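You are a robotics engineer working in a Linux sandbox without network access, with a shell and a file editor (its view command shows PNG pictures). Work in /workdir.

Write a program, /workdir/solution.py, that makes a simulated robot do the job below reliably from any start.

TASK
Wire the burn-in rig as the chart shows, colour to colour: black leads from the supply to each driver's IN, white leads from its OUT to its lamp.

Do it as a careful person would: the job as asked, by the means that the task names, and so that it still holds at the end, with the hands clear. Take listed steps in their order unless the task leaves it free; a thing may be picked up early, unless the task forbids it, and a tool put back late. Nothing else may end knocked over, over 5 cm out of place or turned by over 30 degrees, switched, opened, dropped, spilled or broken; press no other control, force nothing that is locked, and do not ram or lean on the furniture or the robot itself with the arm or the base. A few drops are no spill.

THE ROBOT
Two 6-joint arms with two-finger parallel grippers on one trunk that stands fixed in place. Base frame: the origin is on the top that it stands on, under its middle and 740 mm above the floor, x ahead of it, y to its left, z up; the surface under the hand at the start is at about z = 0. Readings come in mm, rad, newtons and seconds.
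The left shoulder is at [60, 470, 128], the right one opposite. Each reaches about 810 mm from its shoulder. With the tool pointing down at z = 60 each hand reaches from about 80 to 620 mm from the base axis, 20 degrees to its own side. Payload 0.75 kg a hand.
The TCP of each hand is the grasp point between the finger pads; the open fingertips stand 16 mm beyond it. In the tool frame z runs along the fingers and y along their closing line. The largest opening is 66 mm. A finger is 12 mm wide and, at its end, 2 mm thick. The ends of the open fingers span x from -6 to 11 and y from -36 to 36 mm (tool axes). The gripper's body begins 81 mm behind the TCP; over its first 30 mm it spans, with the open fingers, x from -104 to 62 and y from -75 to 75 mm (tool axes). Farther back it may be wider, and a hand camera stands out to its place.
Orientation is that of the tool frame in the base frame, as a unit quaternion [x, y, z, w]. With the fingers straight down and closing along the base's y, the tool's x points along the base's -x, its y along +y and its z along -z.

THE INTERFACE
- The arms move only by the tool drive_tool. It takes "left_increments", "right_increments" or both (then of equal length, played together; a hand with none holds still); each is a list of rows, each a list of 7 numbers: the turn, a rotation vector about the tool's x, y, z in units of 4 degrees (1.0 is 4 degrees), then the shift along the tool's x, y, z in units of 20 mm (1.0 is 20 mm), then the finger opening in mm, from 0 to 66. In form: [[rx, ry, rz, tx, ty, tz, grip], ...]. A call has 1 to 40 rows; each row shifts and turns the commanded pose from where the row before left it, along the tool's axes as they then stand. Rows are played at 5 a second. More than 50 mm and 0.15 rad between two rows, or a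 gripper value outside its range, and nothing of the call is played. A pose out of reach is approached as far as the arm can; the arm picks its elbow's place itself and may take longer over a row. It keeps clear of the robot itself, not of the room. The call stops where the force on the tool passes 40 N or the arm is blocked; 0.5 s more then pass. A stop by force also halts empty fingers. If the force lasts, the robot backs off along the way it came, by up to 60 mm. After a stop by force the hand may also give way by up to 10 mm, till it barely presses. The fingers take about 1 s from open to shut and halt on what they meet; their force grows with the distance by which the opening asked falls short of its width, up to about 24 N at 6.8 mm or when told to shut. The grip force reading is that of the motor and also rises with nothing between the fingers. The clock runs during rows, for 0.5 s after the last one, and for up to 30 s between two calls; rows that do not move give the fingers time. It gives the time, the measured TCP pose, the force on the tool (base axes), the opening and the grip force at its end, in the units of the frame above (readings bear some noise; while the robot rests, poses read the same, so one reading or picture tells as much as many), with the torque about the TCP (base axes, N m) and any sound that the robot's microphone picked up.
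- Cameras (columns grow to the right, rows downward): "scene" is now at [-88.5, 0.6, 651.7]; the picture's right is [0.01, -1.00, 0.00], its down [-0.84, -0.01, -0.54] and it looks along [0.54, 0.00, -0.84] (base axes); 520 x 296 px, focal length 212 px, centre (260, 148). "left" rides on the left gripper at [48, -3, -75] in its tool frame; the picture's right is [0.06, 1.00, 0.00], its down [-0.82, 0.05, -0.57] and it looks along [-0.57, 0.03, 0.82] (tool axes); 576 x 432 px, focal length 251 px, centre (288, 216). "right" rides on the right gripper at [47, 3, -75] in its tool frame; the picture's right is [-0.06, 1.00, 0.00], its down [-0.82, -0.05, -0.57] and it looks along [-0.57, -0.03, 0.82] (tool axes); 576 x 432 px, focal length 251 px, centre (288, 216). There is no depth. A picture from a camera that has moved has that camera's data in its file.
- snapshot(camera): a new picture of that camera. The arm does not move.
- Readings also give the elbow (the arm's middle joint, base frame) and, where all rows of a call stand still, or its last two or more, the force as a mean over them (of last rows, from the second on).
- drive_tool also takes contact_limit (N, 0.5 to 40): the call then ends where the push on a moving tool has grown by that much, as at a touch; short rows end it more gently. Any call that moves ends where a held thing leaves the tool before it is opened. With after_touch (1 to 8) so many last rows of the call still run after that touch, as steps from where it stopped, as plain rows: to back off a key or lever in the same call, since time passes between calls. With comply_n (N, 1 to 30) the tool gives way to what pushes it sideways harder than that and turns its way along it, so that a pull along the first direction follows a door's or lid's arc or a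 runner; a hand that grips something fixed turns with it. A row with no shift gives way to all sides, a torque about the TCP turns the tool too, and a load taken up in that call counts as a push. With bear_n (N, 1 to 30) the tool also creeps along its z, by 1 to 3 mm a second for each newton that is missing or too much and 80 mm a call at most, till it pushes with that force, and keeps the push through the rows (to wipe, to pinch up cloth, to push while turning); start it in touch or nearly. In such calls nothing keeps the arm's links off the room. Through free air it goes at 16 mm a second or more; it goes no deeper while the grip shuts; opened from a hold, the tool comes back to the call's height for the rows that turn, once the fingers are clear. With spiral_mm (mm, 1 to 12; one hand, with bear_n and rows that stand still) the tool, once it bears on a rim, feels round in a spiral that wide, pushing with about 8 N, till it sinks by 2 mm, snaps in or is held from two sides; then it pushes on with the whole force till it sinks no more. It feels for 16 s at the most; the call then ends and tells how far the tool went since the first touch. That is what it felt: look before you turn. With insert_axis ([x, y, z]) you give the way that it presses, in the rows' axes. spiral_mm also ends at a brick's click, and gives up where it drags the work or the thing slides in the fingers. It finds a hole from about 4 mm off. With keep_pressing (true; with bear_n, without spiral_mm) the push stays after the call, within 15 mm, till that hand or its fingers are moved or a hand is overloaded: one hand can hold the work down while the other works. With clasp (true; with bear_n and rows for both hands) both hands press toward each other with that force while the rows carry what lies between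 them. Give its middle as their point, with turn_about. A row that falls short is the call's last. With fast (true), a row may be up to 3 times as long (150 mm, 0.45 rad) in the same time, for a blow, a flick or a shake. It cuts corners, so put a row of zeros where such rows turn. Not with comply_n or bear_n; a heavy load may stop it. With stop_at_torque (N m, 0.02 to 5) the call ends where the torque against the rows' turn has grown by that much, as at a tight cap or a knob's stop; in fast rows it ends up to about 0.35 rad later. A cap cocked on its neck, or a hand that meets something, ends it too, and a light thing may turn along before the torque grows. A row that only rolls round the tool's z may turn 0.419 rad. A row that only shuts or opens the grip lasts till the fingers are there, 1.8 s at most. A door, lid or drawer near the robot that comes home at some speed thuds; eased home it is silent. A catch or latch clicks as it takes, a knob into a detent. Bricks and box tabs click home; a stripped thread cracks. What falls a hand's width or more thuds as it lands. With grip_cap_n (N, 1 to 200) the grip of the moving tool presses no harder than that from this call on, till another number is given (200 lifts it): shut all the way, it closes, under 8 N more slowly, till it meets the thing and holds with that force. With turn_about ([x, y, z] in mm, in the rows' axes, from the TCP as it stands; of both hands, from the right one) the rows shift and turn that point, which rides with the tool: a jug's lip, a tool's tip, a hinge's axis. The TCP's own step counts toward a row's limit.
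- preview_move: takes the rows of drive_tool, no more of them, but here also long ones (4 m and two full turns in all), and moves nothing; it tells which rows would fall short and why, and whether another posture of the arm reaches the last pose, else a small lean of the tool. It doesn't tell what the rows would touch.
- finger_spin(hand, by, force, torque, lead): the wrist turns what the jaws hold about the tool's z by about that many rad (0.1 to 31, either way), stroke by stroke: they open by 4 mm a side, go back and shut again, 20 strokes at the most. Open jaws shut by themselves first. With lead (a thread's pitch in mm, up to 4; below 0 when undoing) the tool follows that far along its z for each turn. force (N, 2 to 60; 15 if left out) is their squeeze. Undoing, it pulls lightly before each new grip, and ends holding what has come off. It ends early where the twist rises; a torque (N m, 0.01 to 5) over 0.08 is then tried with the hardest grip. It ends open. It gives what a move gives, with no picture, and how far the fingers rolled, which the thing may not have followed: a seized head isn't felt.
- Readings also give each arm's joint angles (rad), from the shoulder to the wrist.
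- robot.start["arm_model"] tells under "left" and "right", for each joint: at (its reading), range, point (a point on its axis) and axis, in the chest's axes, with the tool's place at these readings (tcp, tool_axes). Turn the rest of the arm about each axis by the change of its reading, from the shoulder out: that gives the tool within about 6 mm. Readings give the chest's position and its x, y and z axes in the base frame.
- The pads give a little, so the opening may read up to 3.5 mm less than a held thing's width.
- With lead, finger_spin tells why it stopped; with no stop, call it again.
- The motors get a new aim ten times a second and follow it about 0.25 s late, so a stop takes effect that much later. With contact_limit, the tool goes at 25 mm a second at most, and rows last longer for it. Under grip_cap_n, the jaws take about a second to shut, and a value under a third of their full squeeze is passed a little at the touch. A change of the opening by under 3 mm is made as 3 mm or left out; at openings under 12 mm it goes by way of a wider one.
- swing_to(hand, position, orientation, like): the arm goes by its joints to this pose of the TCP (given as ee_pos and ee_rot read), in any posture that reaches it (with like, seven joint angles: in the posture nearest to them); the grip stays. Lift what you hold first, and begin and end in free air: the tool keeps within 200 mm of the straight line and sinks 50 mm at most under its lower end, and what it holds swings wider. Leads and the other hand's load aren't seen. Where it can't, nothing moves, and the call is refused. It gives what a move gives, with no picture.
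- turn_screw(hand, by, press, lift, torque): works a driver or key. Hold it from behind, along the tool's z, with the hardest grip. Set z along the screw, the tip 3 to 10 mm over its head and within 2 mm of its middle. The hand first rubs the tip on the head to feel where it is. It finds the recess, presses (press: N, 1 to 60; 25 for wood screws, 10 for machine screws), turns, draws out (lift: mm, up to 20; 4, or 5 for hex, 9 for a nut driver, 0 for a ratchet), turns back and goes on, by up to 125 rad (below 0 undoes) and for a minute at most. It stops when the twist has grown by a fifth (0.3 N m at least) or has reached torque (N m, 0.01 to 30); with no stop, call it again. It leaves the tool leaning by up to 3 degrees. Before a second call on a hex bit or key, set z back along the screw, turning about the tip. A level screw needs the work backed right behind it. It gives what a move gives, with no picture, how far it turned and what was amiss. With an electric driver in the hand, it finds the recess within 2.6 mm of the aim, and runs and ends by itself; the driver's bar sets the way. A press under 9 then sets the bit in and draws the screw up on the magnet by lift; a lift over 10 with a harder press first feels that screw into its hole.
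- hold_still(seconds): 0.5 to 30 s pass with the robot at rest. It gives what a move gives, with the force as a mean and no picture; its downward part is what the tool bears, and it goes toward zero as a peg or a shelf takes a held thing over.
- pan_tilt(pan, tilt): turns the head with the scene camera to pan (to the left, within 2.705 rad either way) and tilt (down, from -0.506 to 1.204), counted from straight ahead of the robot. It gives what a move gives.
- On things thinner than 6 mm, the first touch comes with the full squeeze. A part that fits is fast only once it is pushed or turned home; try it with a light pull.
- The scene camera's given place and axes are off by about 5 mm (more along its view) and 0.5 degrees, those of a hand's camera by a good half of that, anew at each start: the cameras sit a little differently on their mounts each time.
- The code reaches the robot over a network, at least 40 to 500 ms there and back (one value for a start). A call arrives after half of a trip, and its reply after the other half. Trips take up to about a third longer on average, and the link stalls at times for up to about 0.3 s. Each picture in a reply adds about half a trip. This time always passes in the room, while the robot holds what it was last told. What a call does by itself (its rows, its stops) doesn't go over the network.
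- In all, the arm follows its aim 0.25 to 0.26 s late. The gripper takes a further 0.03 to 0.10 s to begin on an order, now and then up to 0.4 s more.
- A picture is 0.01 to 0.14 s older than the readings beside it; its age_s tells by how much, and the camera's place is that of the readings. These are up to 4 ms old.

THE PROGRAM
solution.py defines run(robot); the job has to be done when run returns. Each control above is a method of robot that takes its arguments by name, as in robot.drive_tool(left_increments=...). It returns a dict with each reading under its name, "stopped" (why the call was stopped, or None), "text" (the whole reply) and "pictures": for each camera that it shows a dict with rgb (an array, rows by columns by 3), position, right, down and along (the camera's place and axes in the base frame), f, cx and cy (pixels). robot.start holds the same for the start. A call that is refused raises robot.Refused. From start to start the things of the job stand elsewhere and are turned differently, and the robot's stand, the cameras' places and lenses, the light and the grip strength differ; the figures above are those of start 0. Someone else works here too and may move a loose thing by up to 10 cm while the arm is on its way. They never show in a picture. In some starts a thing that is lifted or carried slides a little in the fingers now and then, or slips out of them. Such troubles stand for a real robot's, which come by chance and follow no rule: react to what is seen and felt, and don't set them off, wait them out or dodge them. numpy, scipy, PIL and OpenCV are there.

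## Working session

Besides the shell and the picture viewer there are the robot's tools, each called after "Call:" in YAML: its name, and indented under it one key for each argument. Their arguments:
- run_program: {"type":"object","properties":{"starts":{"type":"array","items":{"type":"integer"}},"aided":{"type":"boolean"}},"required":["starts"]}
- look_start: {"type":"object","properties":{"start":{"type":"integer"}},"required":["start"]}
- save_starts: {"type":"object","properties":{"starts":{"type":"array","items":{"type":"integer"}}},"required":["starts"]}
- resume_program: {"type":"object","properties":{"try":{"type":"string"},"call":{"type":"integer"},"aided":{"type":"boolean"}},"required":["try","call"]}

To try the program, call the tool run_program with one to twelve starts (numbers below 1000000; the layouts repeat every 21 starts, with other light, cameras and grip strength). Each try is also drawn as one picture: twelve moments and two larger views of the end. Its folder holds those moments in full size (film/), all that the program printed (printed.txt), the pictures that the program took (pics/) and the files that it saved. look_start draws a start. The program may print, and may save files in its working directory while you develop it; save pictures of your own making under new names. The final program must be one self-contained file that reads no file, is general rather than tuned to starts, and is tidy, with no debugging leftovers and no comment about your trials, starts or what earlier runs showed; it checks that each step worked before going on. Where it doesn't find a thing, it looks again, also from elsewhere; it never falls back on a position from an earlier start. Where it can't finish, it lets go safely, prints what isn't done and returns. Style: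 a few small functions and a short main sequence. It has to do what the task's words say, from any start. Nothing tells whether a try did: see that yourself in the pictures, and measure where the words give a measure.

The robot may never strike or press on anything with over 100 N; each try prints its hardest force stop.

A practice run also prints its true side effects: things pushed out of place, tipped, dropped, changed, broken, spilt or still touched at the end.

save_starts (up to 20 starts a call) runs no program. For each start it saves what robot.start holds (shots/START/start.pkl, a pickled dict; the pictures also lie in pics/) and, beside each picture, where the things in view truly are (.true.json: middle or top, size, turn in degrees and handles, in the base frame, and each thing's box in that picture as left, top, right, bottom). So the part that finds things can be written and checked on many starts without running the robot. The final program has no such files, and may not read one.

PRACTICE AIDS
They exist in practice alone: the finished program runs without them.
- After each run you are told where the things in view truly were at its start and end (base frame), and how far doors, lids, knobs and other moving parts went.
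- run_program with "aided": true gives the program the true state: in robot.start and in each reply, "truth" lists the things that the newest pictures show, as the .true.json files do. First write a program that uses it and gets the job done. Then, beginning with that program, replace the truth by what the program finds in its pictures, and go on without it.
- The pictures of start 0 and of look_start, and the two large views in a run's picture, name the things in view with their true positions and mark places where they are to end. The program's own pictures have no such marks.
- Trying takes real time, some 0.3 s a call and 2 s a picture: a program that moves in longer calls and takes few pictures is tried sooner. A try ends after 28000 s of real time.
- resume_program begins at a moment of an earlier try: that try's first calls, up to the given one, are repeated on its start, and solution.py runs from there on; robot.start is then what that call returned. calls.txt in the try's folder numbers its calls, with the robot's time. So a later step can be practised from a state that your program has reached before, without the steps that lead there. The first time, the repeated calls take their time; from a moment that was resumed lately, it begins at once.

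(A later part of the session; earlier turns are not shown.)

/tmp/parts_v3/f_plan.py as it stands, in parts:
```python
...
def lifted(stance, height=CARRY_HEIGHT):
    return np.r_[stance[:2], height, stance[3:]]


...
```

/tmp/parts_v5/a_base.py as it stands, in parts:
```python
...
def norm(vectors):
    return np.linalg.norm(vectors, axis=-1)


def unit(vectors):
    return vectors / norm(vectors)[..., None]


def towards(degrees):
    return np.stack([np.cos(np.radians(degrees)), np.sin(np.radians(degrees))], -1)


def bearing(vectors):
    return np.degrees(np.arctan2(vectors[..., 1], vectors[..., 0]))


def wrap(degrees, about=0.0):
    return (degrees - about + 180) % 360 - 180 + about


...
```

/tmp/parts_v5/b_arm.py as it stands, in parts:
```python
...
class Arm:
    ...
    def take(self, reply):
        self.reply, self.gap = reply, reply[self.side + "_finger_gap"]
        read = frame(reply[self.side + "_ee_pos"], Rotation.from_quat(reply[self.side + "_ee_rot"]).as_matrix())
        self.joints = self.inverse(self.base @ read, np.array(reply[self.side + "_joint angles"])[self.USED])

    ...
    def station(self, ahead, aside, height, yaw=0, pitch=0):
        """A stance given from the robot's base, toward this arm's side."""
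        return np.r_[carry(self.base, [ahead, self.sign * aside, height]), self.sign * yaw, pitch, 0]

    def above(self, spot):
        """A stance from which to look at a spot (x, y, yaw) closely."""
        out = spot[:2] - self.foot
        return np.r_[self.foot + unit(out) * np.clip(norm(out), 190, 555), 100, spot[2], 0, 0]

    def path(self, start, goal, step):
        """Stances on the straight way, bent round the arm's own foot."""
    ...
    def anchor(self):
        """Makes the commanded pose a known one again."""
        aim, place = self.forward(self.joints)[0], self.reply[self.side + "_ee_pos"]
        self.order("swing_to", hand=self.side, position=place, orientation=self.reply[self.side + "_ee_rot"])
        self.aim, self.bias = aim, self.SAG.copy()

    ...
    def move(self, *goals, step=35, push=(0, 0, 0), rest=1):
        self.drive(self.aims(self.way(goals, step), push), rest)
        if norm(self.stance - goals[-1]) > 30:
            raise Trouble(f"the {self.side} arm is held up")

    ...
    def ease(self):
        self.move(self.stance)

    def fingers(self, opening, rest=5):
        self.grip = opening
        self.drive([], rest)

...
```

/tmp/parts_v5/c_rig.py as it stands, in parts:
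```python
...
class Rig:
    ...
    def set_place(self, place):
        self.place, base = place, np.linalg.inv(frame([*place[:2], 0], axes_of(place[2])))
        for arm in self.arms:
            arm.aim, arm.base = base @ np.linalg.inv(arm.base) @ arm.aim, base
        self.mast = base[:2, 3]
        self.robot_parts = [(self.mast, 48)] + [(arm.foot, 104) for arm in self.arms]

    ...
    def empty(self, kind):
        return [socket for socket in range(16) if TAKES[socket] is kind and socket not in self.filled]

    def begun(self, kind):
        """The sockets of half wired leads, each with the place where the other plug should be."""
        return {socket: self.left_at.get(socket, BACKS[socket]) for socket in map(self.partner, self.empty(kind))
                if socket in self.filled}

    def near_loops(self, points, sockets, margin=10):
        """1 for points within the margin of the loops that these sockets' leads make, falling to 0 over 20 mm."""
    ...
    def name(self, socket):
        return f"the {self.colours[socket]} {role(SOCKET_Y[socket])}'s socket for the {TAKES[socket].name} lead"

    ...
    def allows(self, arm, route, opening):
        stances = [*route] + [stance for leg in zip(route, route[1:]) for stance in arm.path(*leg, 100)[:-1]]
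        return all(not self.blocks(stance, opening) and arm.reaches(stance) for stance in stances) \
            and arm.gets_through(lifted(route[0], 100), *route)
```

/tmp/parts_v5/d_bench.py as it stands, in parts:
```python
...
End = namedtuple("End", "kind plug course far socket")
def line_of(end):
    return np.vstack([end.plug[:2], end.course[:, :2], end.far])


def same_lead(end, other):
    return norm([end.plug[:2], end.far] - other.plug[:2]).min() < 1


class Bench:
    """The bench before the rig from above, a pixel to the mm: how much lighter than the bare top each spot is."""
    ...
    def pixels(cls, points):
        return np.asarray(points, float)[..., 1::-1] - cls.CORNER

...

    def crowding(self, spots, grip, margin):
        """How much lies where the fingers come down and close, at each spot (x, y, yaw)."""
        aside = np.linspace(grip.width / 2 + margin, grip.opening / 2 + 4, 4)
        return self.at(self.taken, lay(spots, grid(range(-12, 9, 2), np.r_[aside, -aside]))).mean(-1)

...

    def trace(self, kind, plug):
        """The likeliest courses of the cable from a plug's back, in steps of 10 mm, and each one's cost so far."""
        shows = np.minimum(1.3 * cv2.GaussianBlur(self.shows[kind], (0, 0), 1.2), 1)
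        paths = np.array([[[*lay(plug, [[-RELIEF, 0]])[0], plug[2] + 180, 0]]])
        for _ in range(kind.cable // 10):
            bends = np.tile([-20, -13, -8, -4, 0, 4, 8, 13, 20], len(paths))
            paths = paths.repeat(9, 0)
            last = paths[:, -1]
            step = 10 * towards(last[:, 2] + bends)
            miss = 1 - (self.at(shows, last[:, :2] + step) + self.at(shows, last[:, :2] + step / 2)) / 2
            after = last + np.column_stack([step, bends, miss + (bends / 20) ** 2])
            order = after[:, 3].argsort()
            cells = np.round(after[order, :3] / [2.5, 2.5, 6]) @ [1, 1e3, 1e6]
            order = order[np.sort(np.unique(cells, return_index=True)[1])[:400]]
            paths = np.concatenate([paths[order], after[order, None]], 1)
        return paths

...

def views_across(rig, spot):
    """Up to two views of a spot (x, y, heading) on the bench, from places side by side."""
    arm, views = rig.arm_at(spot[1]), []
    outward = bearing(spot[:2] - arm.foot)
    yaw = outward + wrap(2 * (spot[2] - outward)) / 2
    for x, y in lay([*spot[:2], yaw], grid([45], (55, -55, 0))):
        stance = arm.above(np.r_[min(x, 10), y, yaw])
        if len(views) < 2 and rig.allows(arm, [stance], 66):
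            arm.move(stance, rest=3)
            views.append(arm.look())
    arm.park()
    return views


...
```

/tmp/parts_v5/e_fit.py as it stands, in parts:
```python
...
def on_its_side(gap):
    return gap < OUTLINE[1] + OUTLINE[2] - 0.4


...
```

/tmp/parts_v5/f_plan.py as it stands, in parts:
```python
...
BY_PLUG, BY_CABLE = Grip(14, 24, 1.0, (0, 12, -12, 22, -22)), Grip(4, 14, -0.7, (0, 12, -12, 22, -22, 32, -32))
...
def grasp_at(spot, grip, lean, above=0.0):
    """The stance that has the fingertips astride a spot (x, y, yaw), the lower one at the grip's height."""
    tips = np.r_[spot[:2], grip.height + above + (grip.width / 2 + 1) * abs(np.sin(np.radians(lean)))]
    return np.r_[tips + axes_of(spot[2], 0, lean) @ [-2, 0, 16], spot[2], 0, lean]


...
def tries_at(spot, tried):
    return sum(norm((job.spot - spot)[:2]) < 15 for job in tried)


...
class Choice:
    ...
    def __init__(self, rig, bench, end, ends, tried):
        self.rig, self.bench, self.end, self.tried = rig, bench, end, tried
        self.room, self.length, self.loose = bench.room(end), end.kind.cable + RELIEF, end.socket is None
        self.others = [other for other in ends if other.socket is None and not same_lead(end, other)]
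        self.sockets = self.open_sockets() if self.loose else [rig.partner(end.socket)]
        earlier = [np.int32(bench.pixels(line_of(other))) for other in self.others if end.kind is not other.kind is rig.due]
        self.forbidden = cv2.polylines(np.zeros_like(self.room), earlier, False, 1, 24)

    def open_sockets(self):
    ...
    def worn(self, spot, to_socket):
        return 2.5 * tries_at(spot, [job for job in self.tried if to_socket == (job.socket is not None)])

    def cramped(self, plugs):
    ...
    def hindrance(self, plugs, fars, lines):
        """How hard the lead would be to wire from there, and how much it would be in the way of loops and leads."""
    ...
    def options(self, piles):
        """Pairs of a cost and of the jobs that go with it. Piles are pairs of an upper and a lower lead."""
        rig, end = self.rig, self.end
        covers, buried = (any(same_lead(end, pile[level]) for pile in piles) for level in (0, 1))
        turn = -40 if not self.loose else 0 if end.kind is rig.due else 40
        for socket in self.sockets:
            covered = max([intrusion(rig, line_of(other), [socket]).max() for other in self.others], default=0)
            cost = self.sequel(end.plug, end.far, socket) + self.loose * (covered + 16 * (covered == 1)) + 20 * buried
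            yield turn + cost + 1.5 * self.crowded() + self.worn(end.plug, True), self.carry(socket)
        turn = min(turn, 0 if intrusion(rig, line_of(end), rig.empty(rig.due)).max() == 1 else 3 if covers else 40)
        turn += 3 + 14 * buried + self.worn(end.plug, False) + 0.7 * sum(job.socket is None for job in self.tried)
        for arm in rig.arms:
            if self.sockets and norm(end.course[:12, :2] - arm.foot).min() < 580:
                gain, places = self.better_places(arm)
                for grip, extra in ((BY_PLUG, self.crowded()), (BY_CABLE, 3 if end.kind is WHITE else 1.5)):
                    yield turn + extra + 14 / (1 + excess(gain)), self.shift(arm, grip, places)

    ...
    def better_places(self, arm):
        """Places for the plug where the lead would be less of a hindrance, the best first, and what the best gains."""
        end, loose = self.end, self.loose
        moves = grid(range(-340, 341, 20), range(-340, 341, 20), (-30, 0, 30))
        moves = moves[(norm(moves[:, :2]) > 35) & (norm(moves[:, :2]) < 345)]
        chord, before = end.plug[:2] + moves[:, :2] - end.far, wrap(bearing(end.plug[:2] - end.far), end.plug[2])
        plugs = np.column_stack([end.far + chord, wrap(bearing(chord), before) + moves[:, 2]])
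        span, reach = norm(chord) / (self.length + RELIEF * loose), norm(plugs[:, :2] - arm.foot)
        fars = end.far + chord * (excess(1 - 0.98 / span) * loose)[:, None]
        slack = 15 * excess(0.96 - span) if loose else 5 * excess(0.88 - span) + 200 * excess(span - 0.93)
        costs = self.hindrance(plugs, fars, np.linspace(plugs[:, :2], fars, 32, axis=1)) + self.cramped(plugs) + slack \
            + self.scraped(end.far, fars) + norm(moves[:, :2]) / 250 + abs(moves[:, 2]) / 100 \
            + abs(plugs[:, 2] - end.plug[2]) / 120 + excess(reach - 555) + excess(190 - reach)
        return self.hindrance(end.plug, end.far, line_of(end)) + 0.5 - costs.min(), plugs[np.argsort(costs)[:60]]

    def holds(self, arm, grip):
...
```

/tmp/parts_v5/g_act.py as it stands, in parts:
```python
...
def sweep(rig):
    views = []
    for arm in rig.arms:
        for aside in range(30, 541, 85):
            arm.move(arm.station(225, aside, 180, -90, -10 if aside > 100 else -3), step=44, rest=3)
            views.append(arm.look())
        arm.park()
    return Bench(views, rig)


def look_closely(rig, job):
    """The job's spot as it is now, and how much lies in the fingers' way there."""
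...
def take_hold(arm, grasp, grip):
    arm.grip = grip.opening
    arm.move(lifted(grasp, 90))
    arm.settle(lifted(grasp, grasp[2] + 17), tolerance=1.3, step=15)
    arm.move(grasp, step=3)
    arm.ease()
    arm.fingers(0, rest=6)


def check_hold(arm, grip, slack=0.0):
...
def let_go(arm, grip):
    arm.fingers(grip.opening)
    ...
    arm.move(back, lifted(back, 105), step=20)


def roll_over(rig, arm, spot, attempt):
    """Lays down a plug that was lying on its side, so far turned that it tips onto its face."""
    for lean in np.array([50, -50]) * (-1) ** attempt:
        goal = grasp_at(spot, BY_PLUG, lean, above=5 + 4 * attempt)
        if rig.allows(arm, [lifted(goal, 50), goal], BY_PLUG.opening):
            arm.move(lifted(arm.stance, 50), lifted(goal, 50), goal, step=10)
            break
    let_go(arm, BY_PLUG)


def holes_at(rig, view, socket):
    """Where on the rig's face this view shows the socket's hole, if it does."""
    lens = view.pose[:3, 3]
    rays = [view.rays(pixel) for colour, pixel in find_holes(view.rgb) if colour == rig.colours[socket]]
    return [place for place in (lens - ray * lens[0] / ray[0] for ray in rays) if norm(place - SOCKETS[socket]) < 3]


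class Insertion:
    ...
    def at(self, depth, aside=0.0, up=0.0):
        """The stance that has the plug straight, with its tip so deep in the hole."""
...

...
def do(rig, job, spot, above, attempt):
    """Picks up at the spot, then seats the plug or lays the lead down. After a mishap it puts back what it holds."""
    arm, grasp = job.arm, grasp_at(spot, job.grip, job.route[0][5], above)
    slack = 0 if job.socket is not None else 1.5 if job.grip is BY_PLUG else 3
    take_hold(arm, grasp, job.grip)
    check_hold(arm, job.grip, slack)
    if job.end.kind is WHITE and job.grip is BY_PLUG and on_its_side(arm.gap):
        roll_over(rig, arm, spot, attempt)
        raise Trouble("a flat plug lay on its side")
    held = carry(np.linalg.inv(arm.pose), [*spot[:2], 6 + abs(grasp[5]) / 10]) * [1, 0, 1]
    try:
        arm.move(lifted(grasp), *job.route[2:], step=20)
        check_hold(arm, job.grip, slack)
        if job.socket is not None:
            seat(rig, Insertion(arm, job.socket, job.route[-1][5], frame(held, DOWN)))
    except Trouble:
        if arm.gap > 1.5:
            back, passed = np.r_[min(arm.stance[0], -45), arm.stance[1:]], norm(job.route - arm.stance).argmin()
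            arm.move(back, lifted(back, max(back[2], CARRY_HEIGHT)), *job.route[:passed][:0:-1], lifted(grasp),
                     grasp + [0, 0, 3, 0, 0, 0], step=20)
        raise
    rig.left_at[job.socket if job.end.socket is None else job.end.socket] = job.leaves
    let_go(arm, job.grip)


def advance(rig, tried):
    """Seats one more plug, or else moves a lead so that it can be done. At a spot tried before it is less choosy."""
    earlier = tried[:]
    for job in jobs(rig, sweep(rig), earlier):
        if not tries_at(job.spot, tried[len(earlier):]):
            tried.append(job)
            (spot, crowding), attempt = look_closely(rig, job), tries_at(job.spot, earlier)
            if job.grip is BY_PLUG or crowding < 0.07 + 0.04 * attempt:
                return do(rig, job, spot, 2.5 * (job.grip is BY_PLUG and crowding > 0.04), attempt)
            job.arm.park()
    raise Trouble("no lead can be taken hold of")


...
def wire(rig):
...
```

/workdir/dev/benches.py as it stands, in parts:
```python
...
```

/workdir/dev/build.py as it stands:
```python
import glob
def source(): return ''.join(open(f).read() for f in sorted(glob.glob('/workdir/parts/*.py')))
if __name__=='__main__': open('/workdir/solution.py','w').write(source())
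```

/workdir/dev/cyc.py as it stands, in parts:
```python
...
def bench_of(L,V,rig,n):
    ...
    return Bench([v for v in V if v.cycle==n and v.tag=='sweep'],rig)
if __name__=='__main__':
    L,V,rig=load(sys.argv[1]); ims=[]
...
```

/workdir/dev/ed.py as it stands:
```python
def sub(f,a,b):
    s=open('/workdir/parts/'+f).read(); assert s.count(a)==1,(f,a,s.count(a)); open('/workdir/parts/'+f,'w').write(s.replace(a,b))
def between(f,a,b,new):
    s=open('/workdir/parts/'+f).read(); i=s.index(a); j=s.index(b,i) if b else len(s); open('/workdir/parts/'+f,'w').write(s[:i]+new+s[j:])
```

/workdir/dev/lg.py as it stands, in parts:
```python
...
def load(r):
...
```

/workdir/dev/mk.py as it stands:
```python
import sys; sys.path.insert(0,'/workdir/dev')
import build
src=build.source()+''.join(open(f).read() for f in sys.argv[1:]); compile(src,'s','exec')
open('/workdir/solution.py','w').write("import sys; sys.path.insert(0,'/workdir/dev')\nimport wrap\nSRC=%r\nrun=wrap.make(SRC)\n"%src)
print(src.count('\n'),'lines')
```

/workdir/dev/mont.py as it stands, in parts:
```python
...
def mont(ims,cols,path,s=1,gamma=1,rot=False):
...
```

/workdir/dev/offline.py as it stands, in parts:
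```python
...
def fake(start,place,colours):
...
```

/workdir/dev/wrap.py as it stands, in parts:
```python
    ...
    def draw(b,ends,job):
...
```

```bash
cd /workdir && python3 - <<'E'
import sys; sys.path.insert(0,'dev')
from ed import *
sub('g_act.py','''        for aside in range(30, 541, 85):
            arm.move(arm.station(225, aside, 180, -90, -10 if aside > 100 else -3), step=44, rest=3)''',
'''        for aside in range(24, 520, 82):
            arm.move(arm.station(225, aside, 180, -90, -2.5 - aside / 45), step=44, rest=3)''')
between('d_bench.py','    def trace(self','def views_across','''    def trace(self, kind, plug, known=()):
        """The likeliest courses of the cable from a plug's back, in steps of 10 mm, and each one's cost so far."""
        shows = np.minimum(1.3 * cv2.GaussianBlur(self.shows[kind], (0, 0), 1.2), 1)
        shows = np.maximum(shows, 0.5 - self.seen) * (1 - 0.8 * self.covered_by(known, 9))
        paths = np.array([[[*lay(plug, [[-RELIEF, 0]])[0], plug[2] + 180, 0]]])
        for _ in range(kind.cable // 10):
            bends = np.tile([-32, -20, -13, -8, -4, 0, 4, 8, 13, 20, 32], len(paths))
            paths = paths.repeat(11, 0)
            last = paths[:, -1]
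            step = 10 * towards(last[:, 2] + bends)
            miss = 1 - (self.at(shows, last[:, :2] + step) + self.at(shows, last[:, :2] + step / 2)) / 2
            after = last + np.column_stack([step, bends, miss + (bends / 20) ** 2])
            order = after[:, 3].argsort()
            cells = np.round(after[order, :3] / [2.5, 2.5, 6]) @ [1, 1e3, 1e6]
            order = order[np.sort(np.unique(cells, return_index=True)[1])[:400]]
            paths = np.concatenate([paths[order], after[order, None]], 1)
        return paths

    def joins(self, kind, plugs, begun):
        """Each way in which a plug may be joined to another one or to a socket: its cost, and its loose ends."""
        for score, plug in plugs:
            paths = self.trace(kind, plug)
            for other_score, other in plugs:
                off = paths[:, -1, :2] - lay(other, [[-RELIEF, 0]])
                misfit = (off @ towards(other[2]) / 9) ** 2 + (off @ towards(other[2] + 90) / 4) ** 2 \\
                    + (wrap(paths[:, -1, 2] - other[2]) / 15) ** 2
                costs = paths[:, -1, 3] + np.minimum(misfit, 9 + (norm(off) / 12) ** 2) + 6 * (2 - score - other_score)
                course = paths[costs.argmin(), :, :3]
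                if costs.min() < 14 + 12 * (min(score, other_score) > 0.7):
                    yield costs.min(), [End(kind, plug, course, other[:2], None),
                                        End(kind, other, course[::-1] + [0, 0, 180], plug[:2], None)]
            for socket, expected in begun.items():
                chord = BACKS[socket] - paths[:, -11, :2]
                costs = paths[:, -11, 3] + ((norm(chord) - 88) / 14) ** 2 \\
                    + (wrap(bearing(chord) - 0.6 * wrap(paths[:, -11, 2])) / 18) ** 2
                cost = 6 + min(costs.min(), 11) + 15 * (1 - score) + min(norm(plug[:2] - expected) / 30, 6)
                if cost < 28 and norm(plug[:2] - BACKS[socket]) < kind.cable + RELIEF + 10:
                    yield cost, [End(kind, plug, paths[costs.argmin(), :-10, :3], BACKS[socket], socket)]

    def leads(self, kind, begun):
        """The loose ends of a kind; begun tells, for each socket of a half wired lead, where its other plug should be."""
        plugs, ends = self.plugs(kind), []
        for _, new in sorted(self.joins(kind, plugs, begun), key=lambda join: join[0]):
            if not any(norm((one.plug - old.plug)[:2]) < 11 or one.socket == old.socket is not None
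                       for one, old in product(new, ends)):
                ends += new
        for score, plug in plugs:
            if score > 0.7 and not self.at(self.covered_by(ends, 14), plug) > 0:
                course = self.trace(kind, plug, ends)[0, :, :3]
                ends.append(End(kind, plug, course, lay(course[-1], [[RELIEF, 0]])[0], None))
        return ends


''')
sub('d_bench.py','''    def crowding(self''','''    def covered_by(self, ends, width):
        lines = [np.int32(self.pixels(line_of(end))) for end in ends]
        return cv2.polylines(np.zeros_like(self.seen), lines, False, 1, width)

    def crowding(self''')
sub('f_plan.py','''        earlier = [np.int32(bench.pixels(line_of(other))) for other in self.others if end.kind is not other.kind is rig.due]
        self.forbidden = cv2.polylines(np.zeros_like(self.room), earlier, False, 1, 24)
''','''        self.forbidden = bench.covered_by([other for other in self.others if end.kind is not other.kind is rig.due], 24)
''')
sub('f_plan.py','''        return 2.5 * tries_at(spot, [job for job in self.tried if to_socket == (job.socket is not None)])
''','''        alike = [job for job in self.tried if to_socket == (job.socket is not None)]
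        return 2.5 * sum(norm([job.spot[:2], job.end.plug[:2]] - spot[:2]).min() < 15 for job in alike)
''')
sub('f_plan.py','''        turn = -40 if not self.loose else 0 if end.kind is rig.due else 40
''','''        turn = -40 if not self.loose else 0 if end.kind is rig.due else 40
        caged = rig.near_loops(end.plug, rig.wired, -10)
''')
sub('f_plan.py','''self.loose * (covered + 16 * (covered == 1)) + 20 * buried''','''self.loose * (covered + 16 * (covered == 1) + 6 * caged) + 20 * buried''')
sub('f_plan.py','''turn += 3 + 14 * buried +''','''turn += 3 + 14 * (buried + caged) +''')
sub('f_plan.py','''        return self.hindrance(end.plug, end.far, line_of(end)) + 0.5 - costs.min(), plugs[np.argsort(costs)[:60]]
''','''        gains = self.hindrance(end.plug, end.far, line_of(end)) + 0.5 - costs
        best = np.argsort(costs)[:60]
        return gains.max(), plugs[best[gains[best] > min(gains.max() / 2, gains.max() - 1)]]
''')
sub('b_arm.py','''        return np.r_[self.foot + unit(out) * np.clip(norm(out), 190, 555), 100, spot[2], 0, 0]
''','''        stances = [np.r_[self.foot + unit(out) * np.clip(norm(out), least, 555), 100, spot[2], 0, 0]
                   for least in (190, 215, 240)]
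        return next(filter(self.gets_through, stances[:-1]), stances[-1])
''')
sub('g_act.py','''    arm.move(grasp, step=3)
    arm.ease()
    arm.fingers(0, rest=6)
''','''    arm.move(grasp, step=3)
    if grip is BY_PLUG or not grasp[5]:
        arm.ease()
    arm.fingers(0, rest=6)
''')
between('g_act.py','def roll_over','def holes_at','''def roll_over(rig, arm, spot, way):
    """Tips a plug that lies on its side: pinches it anew, leaning one way, and lays it down leaning the other."""
    for lean, turn in product((22, 0), (0, 25, -25, 50, -50)):
        grasp, goal = grasp_at(spot, BY_PLUG, -way * lean), grasp_at(spot + [0, 0, turn], BY_PLUG, way * 50, above=4)
        route = [lifted(grasp, 50), lifted(goal, 50), goal]
        if rig.allows(arm, [grasp, *route], BY_PLUG.opening):
            let_go(arm, BY_PLUG)
            take_hold(arm, grasp, BY_PLUG)
            arm.move(*route, step=10, rest=4)
            break
    let_go(arm, BY_PLUG)


''')
sub('g_act.py','''    if job.end.kind is WHITE and job.grip is BY_PLUG and on_its_side(arm.gap):
        roll_over(rig, arm, spot, attempt)
''','''    if job.end.kind is WHITE and job.socket is not None and on_its_side(arm.gap):
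        roll_over(rig, arm, spot, rig.rolls.__next__())
''')
E
cat dev/sets.py; cat dev/firsts.py
```

```text
"""Caches the mosaics of logged sweeps with the true plugs."""
from lg import *
import os
def benches(r):
    f=f'/tmp/b1_{r}.pkl'
    if not os.path.exists(f):
        L,V,rig=load(r); out=[]; W=rig.arms[0].base
        for c in L['cycles'][:1]:
            vs=[v for v in V if v.tag=='sweep' and v.cycle==c['n']]
            if len(vs)<14: continue
            b=Bench(vs,rig); T=[]
            for v in vs:
                for t in v.truth or []:
                    if 'plug' in t['name']:
                        p=carry(W,t['centre'])
                        if all(norm(p-q[0])>3 for q in T): T.append((p,t['yaw']+90,t['tilt'],'black' if 'round' in t['name'] else 'white'))
            out.append(dict(run=r,n=c['n'],filled=c['filled'],truth=T,shows={k.name:np.float16(s) for k,s in b.shows.items()},seen=b.seen>0,taken=b.taken>0,views=[v.n for v in vs]))
        pickle.dump((out,dict(start=L['start'],place=L['place'],colours=L['colours'])),open(f,'wb'))
    out,M=pickle.load(open(f,'rb')); rig=fake(M['start'],M['place'],M['colours'])
    for d in out:
        b=Bench.__new__(Bench); b.shows={k:np.float32(d['shows'][k.name]) for k in(BLACK,WHITE)}; b.seen=np.float32(d['seen']); b.taken=np.float32(d['taken'])
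        rig.filled=set(d['filled']); yield d,b,rig
import sys,glob; sys.path.insert(0,'/workdir/dev')
from mont import *
ims=[]
for n in range(20):
    f=sorted(glob.glob(f'runs/02[356]_start{n}/bench01.png')+glob.glob(f'runs/019_start{n}/bench01.png'))
    if f:
        im=cv2.imread(f[-1])[:400,80:1280][:,:,::-1].copy(); cv2.putText(im,str(n),(560,390),0,1.5,(255,255,0),4); ims.append(im)
mont(ims,3,'dev/m0.png',0.43)
```

```bash
cd /workdir && python3 - <<'E'
import sys; sys.path.insert(0,'dev')
from ed import *
sub('g_act.py','roll_over(rig, arm, spot, rig.rolls.__next__())','roll_over(rig, arm, spot, (1, -1, -1, 1)[attempt % 4])')
sub('g_act.py','''            (spot, crowding), attempt = look_closely(rig, job), tries_at(job.spot, earlier)
            if job.grip is BY_PLUG or crowding < 0.07 + 0.04 * attempt:
                return do(rig, job, spot, 2.5 * (job.grip is BY_PLUG and crowding > 0.04), attempt)
''','''            spot, crowding = look_closely(rig, job)
            if job.grip is BY_PLUG or crowding < 0.07 + 0.04 * tries_at(job.spot, earlier):
                above = 2.5 * (job.grip is BY_PLUG and crowding > 0.04)
                return do(rig, job, spot, above, attempt=sum(other.socket is not None for other in earlier))
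''')
E
cat > dev/reg.py <<'E'
"""Lead finding on all logged sweeps: cycles where the count of ends is not as it should be. reg.py RUN..."""
from cyc import *
import glob,os,re
def cached(r):
    f=f'/tmp/bb_{r}.pkl'
    if not os.path.exists(f):
        L,V,rig=load(r); out=[]
        for c in L['cycles']:
            if sum(v.cycle==c['n'] and v.tag=='sweep' for v in V)<14: continue
            b=bench_of(L,V,rig,c['n']); out.append((c['n'],c['filled'],{k.name:np.uint8(255*s) for k,s in b.shows.items()},b.seen>0,b.taken>0))
        import zlib; open(f,'wb').write(zlib.compress(pickle.dumps((out,dict(start=L['start'],place=L['place'],colours=L['colours']))),1))
    import zlib; out,M=pickle.loads(zlib.decompress(open(f,'rb').read())); rig=fake(M['start'],M['place'],M['colours'])
    for n,filled,sh,seen,taken in out:
        b=Bench.__new__(Bench); b.shows={k:np.float32(sh[k.name])/255 for k in(BLACK,WHITE)}; b.seen=np.float32(seen); b.taken=np.float32(taken); rig.filled=set(filled); yield n,b,rig
if __name__=='__main__':
  ims=[]; tag=sys.argv[1]
  for r in sorted(os.path.basename(p) for a in sys.argv[2:] for p in glob.glob(f'runs/{a}*')):
    bad=[];last=None
    for n,b,rig in cached(r):
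        ends=[];odd=''
        for k in(BLACK,WHITE):
            if rig.empty(k):
                es=b.leads(k,rig.begun(k)); ends+=es[:len(rig.empty(k))]; want=len(rig.empty(k))
                single=sum(e.socket is None and sum(same_lead(e,o) for o in es)<2 for e in es); half=sum(e.socket is not None for e in es)
                if len(es)!=want or single or half!=len(rig.begun(k)): odd+=f'{k.name[0]}{len(es)}/{want}s{single}h{half}'
        if odd:
            bad.append(f'{n}:{odd}')
            if odd!=last: im=draw(b,ends)[:450,100:-100].copy(); cv2.putText(im,f'{r} {n} {odd}',(10,440),0,1.2,(255,255,0),3); ims.append(im)
        last=odd
    print(r,*bad,flush=True)
  pickle.dump(ims,open(f'/tmp/odd{tag}.pkl','wb'))
E
(python3 dev/reg.py a 029 > /tmp/a.txt 2>&1 &) ; python3 dev/reg.py b 025 > /tmp/b.txt 2>&1; sleep 20; cat /tmp/a.txt /tmp/b.txt
```

```text
029_start11
029_start12
029_start13 9:w8/8s2h0 11:w8/8s2h0 12:w8/8s2h0
029_start14 1:w7/8s1h0 2:w7/8s1h0 3:w7/8s1h0 4:w7/8s1h0 5:w7/8s1h0 6:w7/8s1h0 7:w7/8s1h0 8:w7/8s1h0 9:w7/8s1h0 10:w7/8s1h0 11:w7/8s1h0 12:w7/8s1h0 13:w7/8s1h0 14:w7/8s1h0 15:w7/8s1h0 16:w6/7s1h1 17:w6/7s1h1 18:w5/6s1h0 19:w4/5s1h1 20:w3/4s1h0 21:w2/3s1h1 22:w1/2s1h0
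029_start15
029_start16 1:w7/8s1h0 2:w7/8s1h0 3:w7/8s1h0 4:w7/8s1h0 5:w7/8s1h0 6:w7/8s1h0 7:w7/8s1h0 8:w7/8s1h0
029_start17
029_start9
025_start10
025_start16 1:w7/8s1h0 2:w7/8s1h0 36:w2/2s0h0 37:w2/2s0h0 38:w2/2s0h0 39:w2/2s0h0 40:w2/2s0h0 41:w2/2s0h0 42:w2/2s0h0
025_start19 1:w7/8s1h0
025_start3 2:w7/8s1h0
025_start4
025_start6 1:b7/8s1h0 10:w7/8s1h0
025_start7
025_start8
```

```bash
cd /workdir && python3 - <<'E'
import sys,pickle; sys.path.insert(0,'dev')
from mont import *
a=pickle.load(open('/tmp/odda.pkl','rb')); b=pickle.load(open('/tmp/oddb.pkl','rb')); print(len(a),len(b))
mont(a[:3]+a[-1:]+b[1:],2,'dev/m0.png',0.62)
E
```

```text
10 6
```

View /workdir/dev/m0.png

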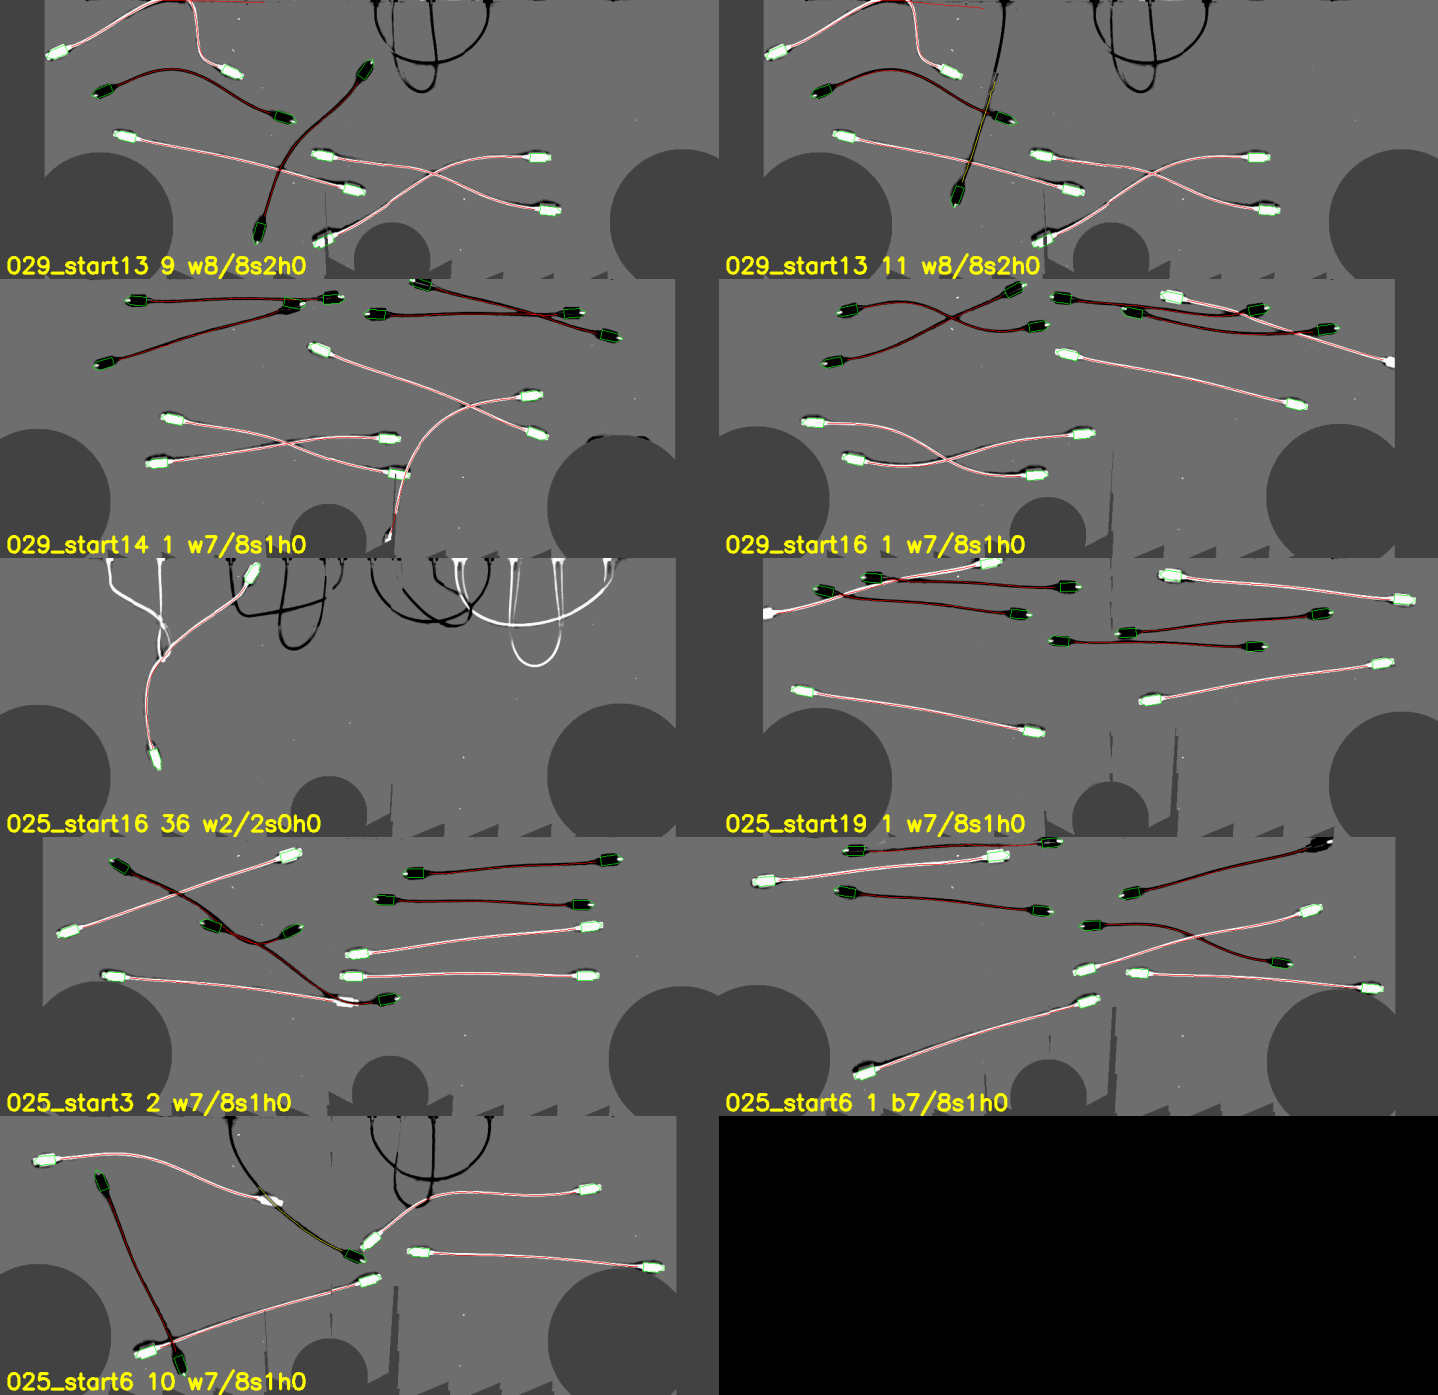

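```bash
cd /workdir && sed -n '1778,1783p' runs/029_start16/calls.txt; grep "== cycle 29 \|== cycle 16 " runs/029_start16/detail.txt; cat > dev/res.py <<'E'
"""Writes a dev solution.py that goes on from a logged cycle: res.py RUN CYCLE [max cycles]"""
import sys,re,subprocess
r,n=sys.argv[1],int(sys.argv[2]); most=int(sys.argv[3]) if len(sys.argv)>3 else 99
open('/tmp/x_res.py','w').write(f'''
def run(robot):
    import pickle
    L=pickle.load(open('/workdir/runs/{r}/log.pkl','rb'))
    now=robot.start; robot.start=dict(L['start']); robot.start.update({{k:v for k,v in now.items() if k.startswith(('left_','right_')) }})
    keep=dict(L['start']); arms=[]
    for side in('left','right'):
        cur=robot.start; robot.start=keep; A=Arm.anchor; Arm.anchor=lambda s:None; a=Arm(robot,side); Arm.anchor=A; robot.start=cur; a.take(now); a.anchor(); arms.append(a)
    rig=Rig.__new__(Rig); rig.arms=arms; rig.filled=set(L['cycles'][{n-1}]['filled']); rig.left_at={{}}; rig.colours=L['colours']; rig.set_place(L['place'])
    for a,p in zip(arms,L['par']): a.offsets,a.mount_error=p; a.take(now); a.anchor()
    adv=advance; count=[0]
    def limited(*a):
        count[0]+=1
        if count[0]>{most}: sweep(rig); raise KeyboardInterrupt
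        adv(*a)
    globals()['advance']=limited
    try: wire(rig)
    except KeyboardInterrupt: pass
    print('filled',len(rig.filled))
''')
subprocess.run(['python3','dev/mk.py','/tmp/x_res.py'])
print([l for l in open(f'runs/{r}/detail.txt') if l.startswith(f'== cycle {n} ')])
E
python3 dev/res.py 029_start16 29 14
```

```text
1778 2869.7 s drive_tool
1779 2873.1 s drive_tool
1780 2874.0 s swing_to
1781 2879.7 s drive_tool
1782 2879.9 s snapshot
1783 2881.9 s drive_tool
== cycle 16 filled 6 t 1529.8 call 973 real 825
== cycle 29 filled 12 t 2874.0 call 1780 real 1494
1192 lines
['== cycle 29 filled 12 t 2874.0 call 1780 real 1494\n']
```

Call:
resume_program:
  try: "029_start16"
  call: 1780
  aided: true

```text
start 16: the program ran to its end; ended at 4191 s after 865 calls; force stops 0; side effects: none; picture: runs/030_start16/film.png
truly, at the start (base frame, mm): black lead middle [336.0, 196.0, 4.0]; round plug middle [284.0, 343.0, 6.0], turned 11.0 degrees; round plug middle [400.0, 54.0, 6.0], turned -157.0 degrees; black lead middle [371.0, -181.0, 3.0]; round plug middle [386.0, -25.0, 6.0], turned -5.0 degrees; round plug middle [366.0, -336.0, 8.0], turned -172.0 degrees; black lead middle [360.0, 169.0, 3.0]; round plug middle [367.0, 319.0, 6.0], turned 15.0 degrees; round plug middle [341.0, 18.0, 6.0], turned -172.0 degrees; black lead middle [338.0, -294.0, 3.0]; round plug middle [365.0, -141.0, 6.0], turned -13.0 degrees; round plug middle [336.0, -450.0, 7.0], turned -174.0 degrees; white lead middle [146.0, 198.0, 3.0]; flat plug middle [188.0, 375.0, 6.0], turned -2.0 degrees; flat plug middle [106.0, 21.0, 6.0], turned -175.0 degrees; white lead middle [258.0, -217.0, 3.0]
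truly, at the end (base frame, mm): black lead middle [337.0, 64.0, 26.0]; round plug middle [407.0, 157.0, 36.0], turned -90.0 degrees; round plug middle [407.0, -29.0, 37.0], turned -91.0 degrees; black lead middle [341.0, -172.0, 19.0]; round plug middle [407.0, -71.0, 36.0], turned -89.0 degrees; black lead middle [324.0, 49.0, 19.0]; round plug middle [407.0, 13.0, 36.0], turned -90.0 degrees; black lead middle [327.0, -145.0, 23.0]; round plug middle [407.0, -113.0, 36.0], turned -90.0 degrees; white lead middle [314.0, 190.0, 20.0]; flat plug middle [407.0, 269.0, 36.0], turned -90.0 degrees; flat plug middle [407.0, 109.0, 36.0], turned -90.0 degrees; white lead middle [193.0, -192.0, 3.0]; flat plug middle [252.0, -33.0, 6.0], turned -7.0 degrees; flat plug middle [47.0, -267.0, 6.0], turned 97.0 degrees; white lead middle [314.0, 276.0, 18.0]
Looking again: a flat plug lay on its side
Looking again: a flat plug lay on its side
Looking again: a flat plug lay on its side
Looking again: a flat plug lay on its side
Looking again: a flat plug lay on its side
Looking again: a flat plug lay on its side
Looking again: a flat plug lay on its side
Looking again: a flat plug lay on its side
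Looking again: a flat plug lay on its side
Looking again: a flat plug lay on its side
filled 12
```

```bash
cd /workdir; python3 dev/benches.py 030_start16 r 1-15; grep -v "height\|leads\|TROUBLE\|close" runs/030_start16/detail.txt | cut -c1-130
```

```text
== cycle 1 filled 12 t 2876.8 call 4 real 1
  job r white plug [-147.6 -178.5   80. ] lean 0.0 -> -159 [ -75 -159    0    0]
   held 11.0 off [-0.7  0.  -0.8  0.3 -0.  -0.2]
   held 11.0 off [-1.2  1.1  1.7 -0.1  0.5 -0.1]
   rolled None [-141.9 -201.5  106.6   30.5   -0.    49.5] 23.8
== cycle 2 filled 12 t 2899.4 call 56 real 41
  job r white plug [-156.5 -172.1   69.4] lean 0.0 -> -159 [ -75 -159    0    0]
   held 10.8 off [-0.6 -1.4 -0.5  0.1  0.   0.1]
   held 10.8 off [-1.1 -0.5  2.4  0.1  0.4 -0.5]
   rolled None [-139.3 -185.   103.4   69.1   -0.6   49.5] 23.8
== cycle 3 filled 12 t 2984.2 call 109 real 81
  job r white plug [-160.4 -167.8   77.1] lean 0.0 -> -159 [ -75 -159    0    0]
   held 11.0 off [ 0.2 -0.5 -1.   0.2  0.1  0.4]
   held 10.8 off [ 0.5 -0.1  0.9 -0.2  0.3 -0. ]
   rolled None [-189.  -163.1  106.6   76.2    0.2  -49.3] 23.9
== cycle 4 filled 12 t 3069.4 call 161 real 119
  job r white plug [-160.  -167.8   77.6] lean 0.0 -> shift [-338.9  -89.5  122.5    0. ]
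   held 11.0 off [ 0.2 -0.8 -0.3 -0.1 -0.  -0.1]
== cycle 5 filled 12 t 3154.7 call 206 real 154
  pile white [ -66.2 -249.1] on white [-169.3   22.8]
  job r white plug [ -66.2 -249.1  104.9] lean 0.0 -> shift [-145.2 -410.8  121.     0. ]
   held 10.8 off [-0.2  1.  -0.8 -0.1  0.3 -0.1]
== cycle 6 filled 12 t 3227.9 call 261 real 197
  pile white [-144.3 -406.8] on white [-381.2 -217. ]
  job r white plug [-181.  -116.5   90. ] lean 0.0 -> -159 [ -75 -159    0    0]
   held 11.0 off [ 1.3  0.9 -0.3 -0.   0.3 -0.6]
   held 12.2 off [ 2.   0.9  4.4 -0.2  0.1 -0.3]
   rolled None [-208.5 -116.5  107.2   88.6    0.9  -49.4] 23.9
== cycle 7 filled 12 t 3312.5 call 327 real 250
  pile white [-143.8 -404.9] on white [-168.9   12.4]
  job r white plug [-171.8 -114.9   70. ] lean 0.0 -> -159 [ -75 -159    0    0]
   held 10.8 off [-0.3 -0.4 -0.4  0.1 -0.1 -0.1]
   held 11.0 off [-0.2 -0.1  0.7 -0.1  0.1 -0.1]
   rolled None [-154.6 -123.   103.    76.2   -0.5   50.1] 23.9
== cycle 8 filled 12 t 3413.6 call 389 real 303
  pile white [-144.3 -405.7] on white [-168.7   13.3]
  job r white plug [-170.9 -115.1   68.6] lean 0.0 -> shift [-329.9  -96.9  121.     0. ]
   held 10.8 off [ 0.7 -1.2 -1.3 -0.1 -0.3 -0. ]
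== cycle 9 filled 12 t 3510.5 call 449 real 341
  job r white plug [ -78.1 -271.4  -89.3] lean 0.0 -> -403 [ -75 -403    0    0]
   held 10.8 off [-1.   0.4  0.8 -0.1  0.4  0.2]
  no way r [ -75.3 -269.5   18.8  -84.8    0.   -22. ] [ -92.7 -276.5   21.4  -59.8    0.    50. ]
   held 10.8 off [ 0.2 -0.6  0.6  0.2  0.1  0.6]
   rolled None [-100.7 -292.5  106.1  -34.8    0.5   49.7] 23.8
== cycle 10 filled 12 t 3597.6 call 514 real 382
  pile white [ -72.4 -276. ] on white [-379.2 -217.1]
  job r white plug [ -72.4 -276.   100.6] lean 0.0 -> shift [-151.5 -417.8  116.2    0. ]
   held 10.8 off [-0.4  0.9 -0.7 -0.1  0.  -0.1]
   inspected 12
== cycle 11 filled 12 t 3775.2 call 595 real 430
  pile white [-148.8 -413.2] on white [-168.5   13.2]
  job r white plug [-181.  -119.1   95.3] lean 0.0 -> -159 [ -75 -159    0    0]
   held 11.0 off [-0.8 -1.3  0.1  0.  -0.1  0. ]
   held 0.0 off [-0.3  3.5 13.9 -0.6  0.9 -0.5]
   rolled None [-210.7 -123.5  106.9   92.5    0.1  -49. ] 23.9
== cycle 12 filled 12 t 3812.1 call 657 real 469
  pile white [-147.9 -411.5] on white [-377.  -217.5]
  job r white plug [-147.9 -411.5  -98.7] lean 0.0 -> -319 [ -75 -319    0    0]
   held 11.0 off [-0.3  0.1 -0.5 -0.  -0.3 -0.2]
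   held 10.8 off [-0.9  1.1 -0.3 -0.   0.2  0.2]
   rolled None [-128.2 -415.7  104.4  -94.4   -0.6  -49.8] 23.8
== cycle 13 filled 12 t 3908.0 call 721 real 505
  pile white [-149.8 -409.8] on white [-167.8   16.4]
  job r white plug [-149.8 -409.8 -103. ] lean 0.0 -> -319 [ -75 -319    0    0]
   held 10.8 off [-0.  -1.2  0.9  0.2 -0.1  0.4]
   rolled None [-154.2 -409.   109.   -98.2   -0.2    1.4] 23.8
== cycle 14 filled 12 t 4005.1 call 774 real 534
  pile white [-149.9 -409.7] on white [-167.8   16.5]
  job r white plug [-149.9 -409.7 -101.1] lean 0.0 -> -319 [ -75 -319    0    0]
   held 10.8 off [ 1.   0.  -1.2 -0.1 -0.  -0. ]
   rolled None [-151.9 -407.3  106.7 -100.8   -0.1    0.6] 23.8
== cycle 15 filled 12 t 4082.9 call 835 real 566
end real 583 cpu 58
```

View /workdir/dev/m0.png

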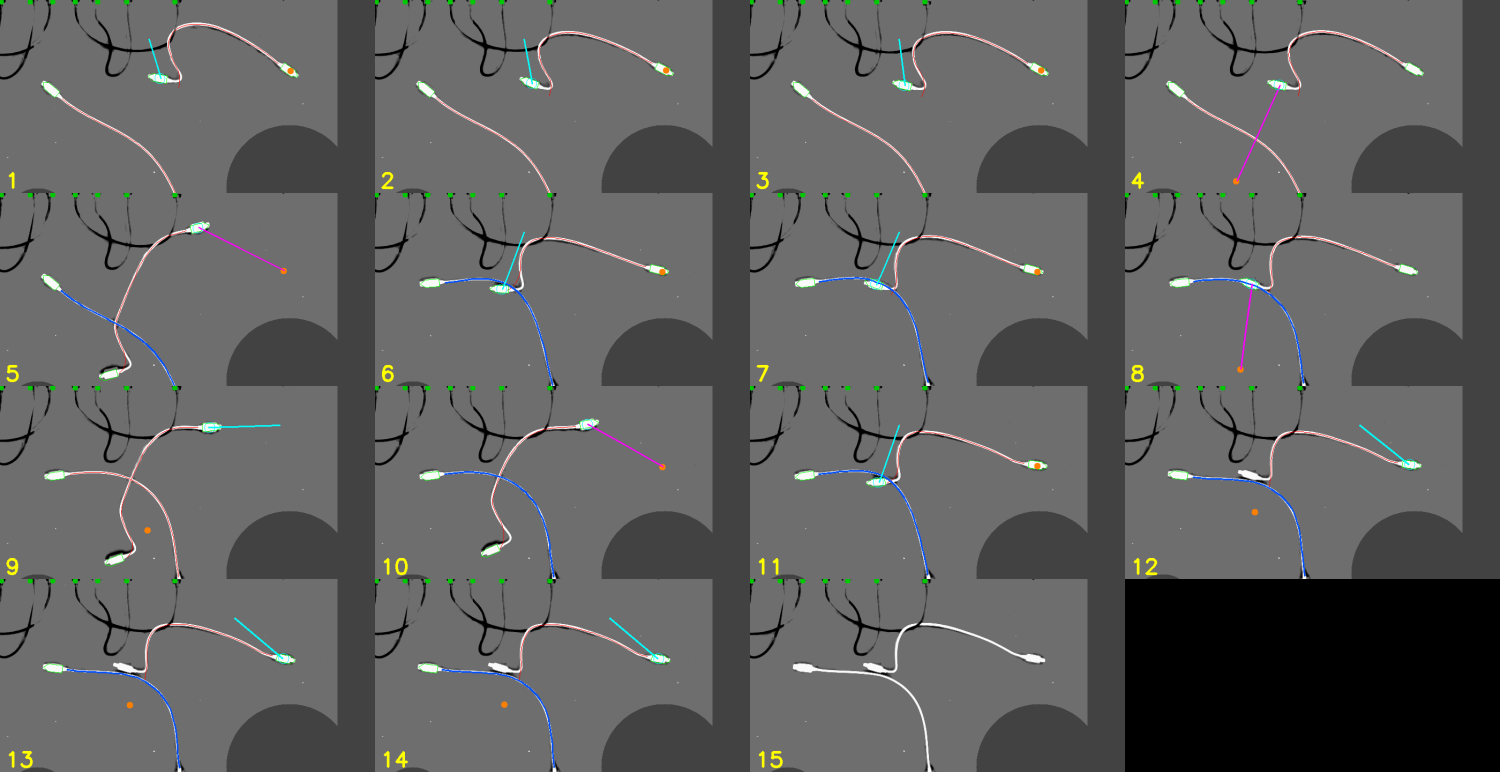

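```bash
cd /workdir && python3 - <<'E'
import sys; sys.path.insert(0,'dev')
from ed import *
between('g_act.py','def roll_over','def holes_at','''def straighten(rig, arm, end, spot):
    """Draws a half wired lead taut by the plug in the hand, which takes a kink out, and gives the plug's new spot."""
    for heading in wrap(bearing(spot[:2] - end.far), spot[2]) + np.array([0, 15, -15, 30, -30, 45, -45]):
        slack, taut = (np.r_[end.far + towards(heading) * (end.kind.cable + RELIEF + more), heading] for more in (-25, 3))
        route = [lifted(arm.stance, 50), *(grasp_at(place, BY_PLUG, 0, above=25) for place in (slack, taut, slack))]
        if rig.allows(arm, route, BY_PLUG.opening):
            arm.move(*route, grasp_at(slack, BY_PLUG, 0, above=2), step=6)
            return slack
    return spot


def roll_over(rig, arm, spot, way):
    """Tips a plug that lies on its side: pinches its round neck, leaning one way, and lays it down leaning the other."""
    neck = np.r_[lay(spot, [[-RELIEF, 0]])[0], spot[2]]
    for lean, turn in product((30, 15, 0), (0, 25, -25, 50, -50)):
        grasp, goal = grasp_at(neck, BY_CABLE, -way * lean, 1), grasp_at(neck + [0, 0, turn], BY_CABLE, way * 50, 4)
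        route = [lifted(grasp, 35), lifted(goal, 35), goal]
        if rig.allows(arm, [grasp, *route], BY_CABLE.opening):
            take_hold(arm, grasp, BY_CABLE)
            arm.move(*route, step=10, rest=4)
            return let_go(arm, BY_CABLE)


''')
sub('g_act.py','''        roll_over(rig, arm, spot, (1, -1, -1, 1)[attempt % 4])
''','''        if job.end.socket is not None:
            spot = straighten(rig, arm, job.end, spot)
        let_go(arm, BY_PLUG)
        roll_over(rig, arm, spot, (1, -1, -1, 1)[attempt % 4])
''')
E
python3 dev/res.py 029_start16 29 10
```

```text
1205 lines
['== cycle 29 filled 12 t 2874.0 call 1780 real 1494\n']
```

Call:
resume_program:
  try: "029_start16"
  call: 1780
  aided: true

```text
start 16: the program ran to its end; ended at 3733 s after 557 calls; force stops 0; side effects: none; picture: runs/031_start16/film.png
truly, at the start (base frame, mm): black lead middle [336.0, 196.0, 4.0]; round plug middle [284.0, 343.0, 6.0], turned 11.0 degrees; round plug middle [400.0, 54.0, 6.0], turned -157.0 degrees; black lead middle [371.0, -181.0, 3.0]; round plug middle [386.0, -25.0, 6.0], turned -5.0 degrees; round plug middle [366.0, -336.0, 8.0], turned -172.0 degrees; black lead middle [360.0, 169.0, 3.0]; round plug middle [367.0, 319.0, 6.0], turned 15.0 degrees; round plug middle [341.0, 18.0, 6.0], turned -172.0 degrees; black lead middle [338.0, -294.0, 3.0]; round plug middle [365.0, -141.0, 6.0], turned -13.0 degrees; round plug middle [336.0, -450.0, 7.0], turned -174.0 degrees; white lead middle [146.0, 198.0, 3.0]; flat plug middle [188.0, 375.0, 6.0], turned -2.0 degrees; flat plug middle [106.0, 21.0, 6.0], turned -175.0 degrees; white lead middle [258.0, -217.0, 3.0]
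truly, at the end (base frame, mm): black lead middle [337.0, 64.0, 26.0]; round plug middle [407.0, 157.0, 36.0], turned -90.0 degrees; round plug middle [407.0, -29.0, 37.0], turned -91.0 degrees; black lead middle [342.0, -172.0, 21.0]; round plug middle [407.0, -71.0, 36.0], turned -88.0 degrees; round plug middle [406.0, -257.0, 36.0], turned -89.0 degrees; black lead middle [324.0, 49.0, 19.0]; round plug middle [407.0, 13.0, 36.0], turned -90.0 degrees; black lead middle [327.0, -146.0, 23.0]; round plug middle [407.0, -113.0, 36.0], turned -90.0 degrees; white lead middle [314.0, 190.0, 20.0]; flat plug middle [407.0, 269.0, 36.0], turned -90.0 degrees; flat plug middle [407.0, 109.0, 36.0], turned -90.0 degrees; white lead middle [209.0, -188.0, 3.0]; flat plug middle [250.0, -35.0, 6.0], turned 10.0 degrees; flat plug middle [61.0, -265.0, 6.0], turned 102.0 degrees
Looking again: a flat plug lay on its side
Looking again: the right hand holds 16.9 mm and not 14
Looking again: the right hand holds 16.0 mm and not 14
Looking again: a plug is no longer where it was
Looking again: the right hand holds 15.1 mm and not 14
Looking again: a flat plug lay on its side
filled 12
```

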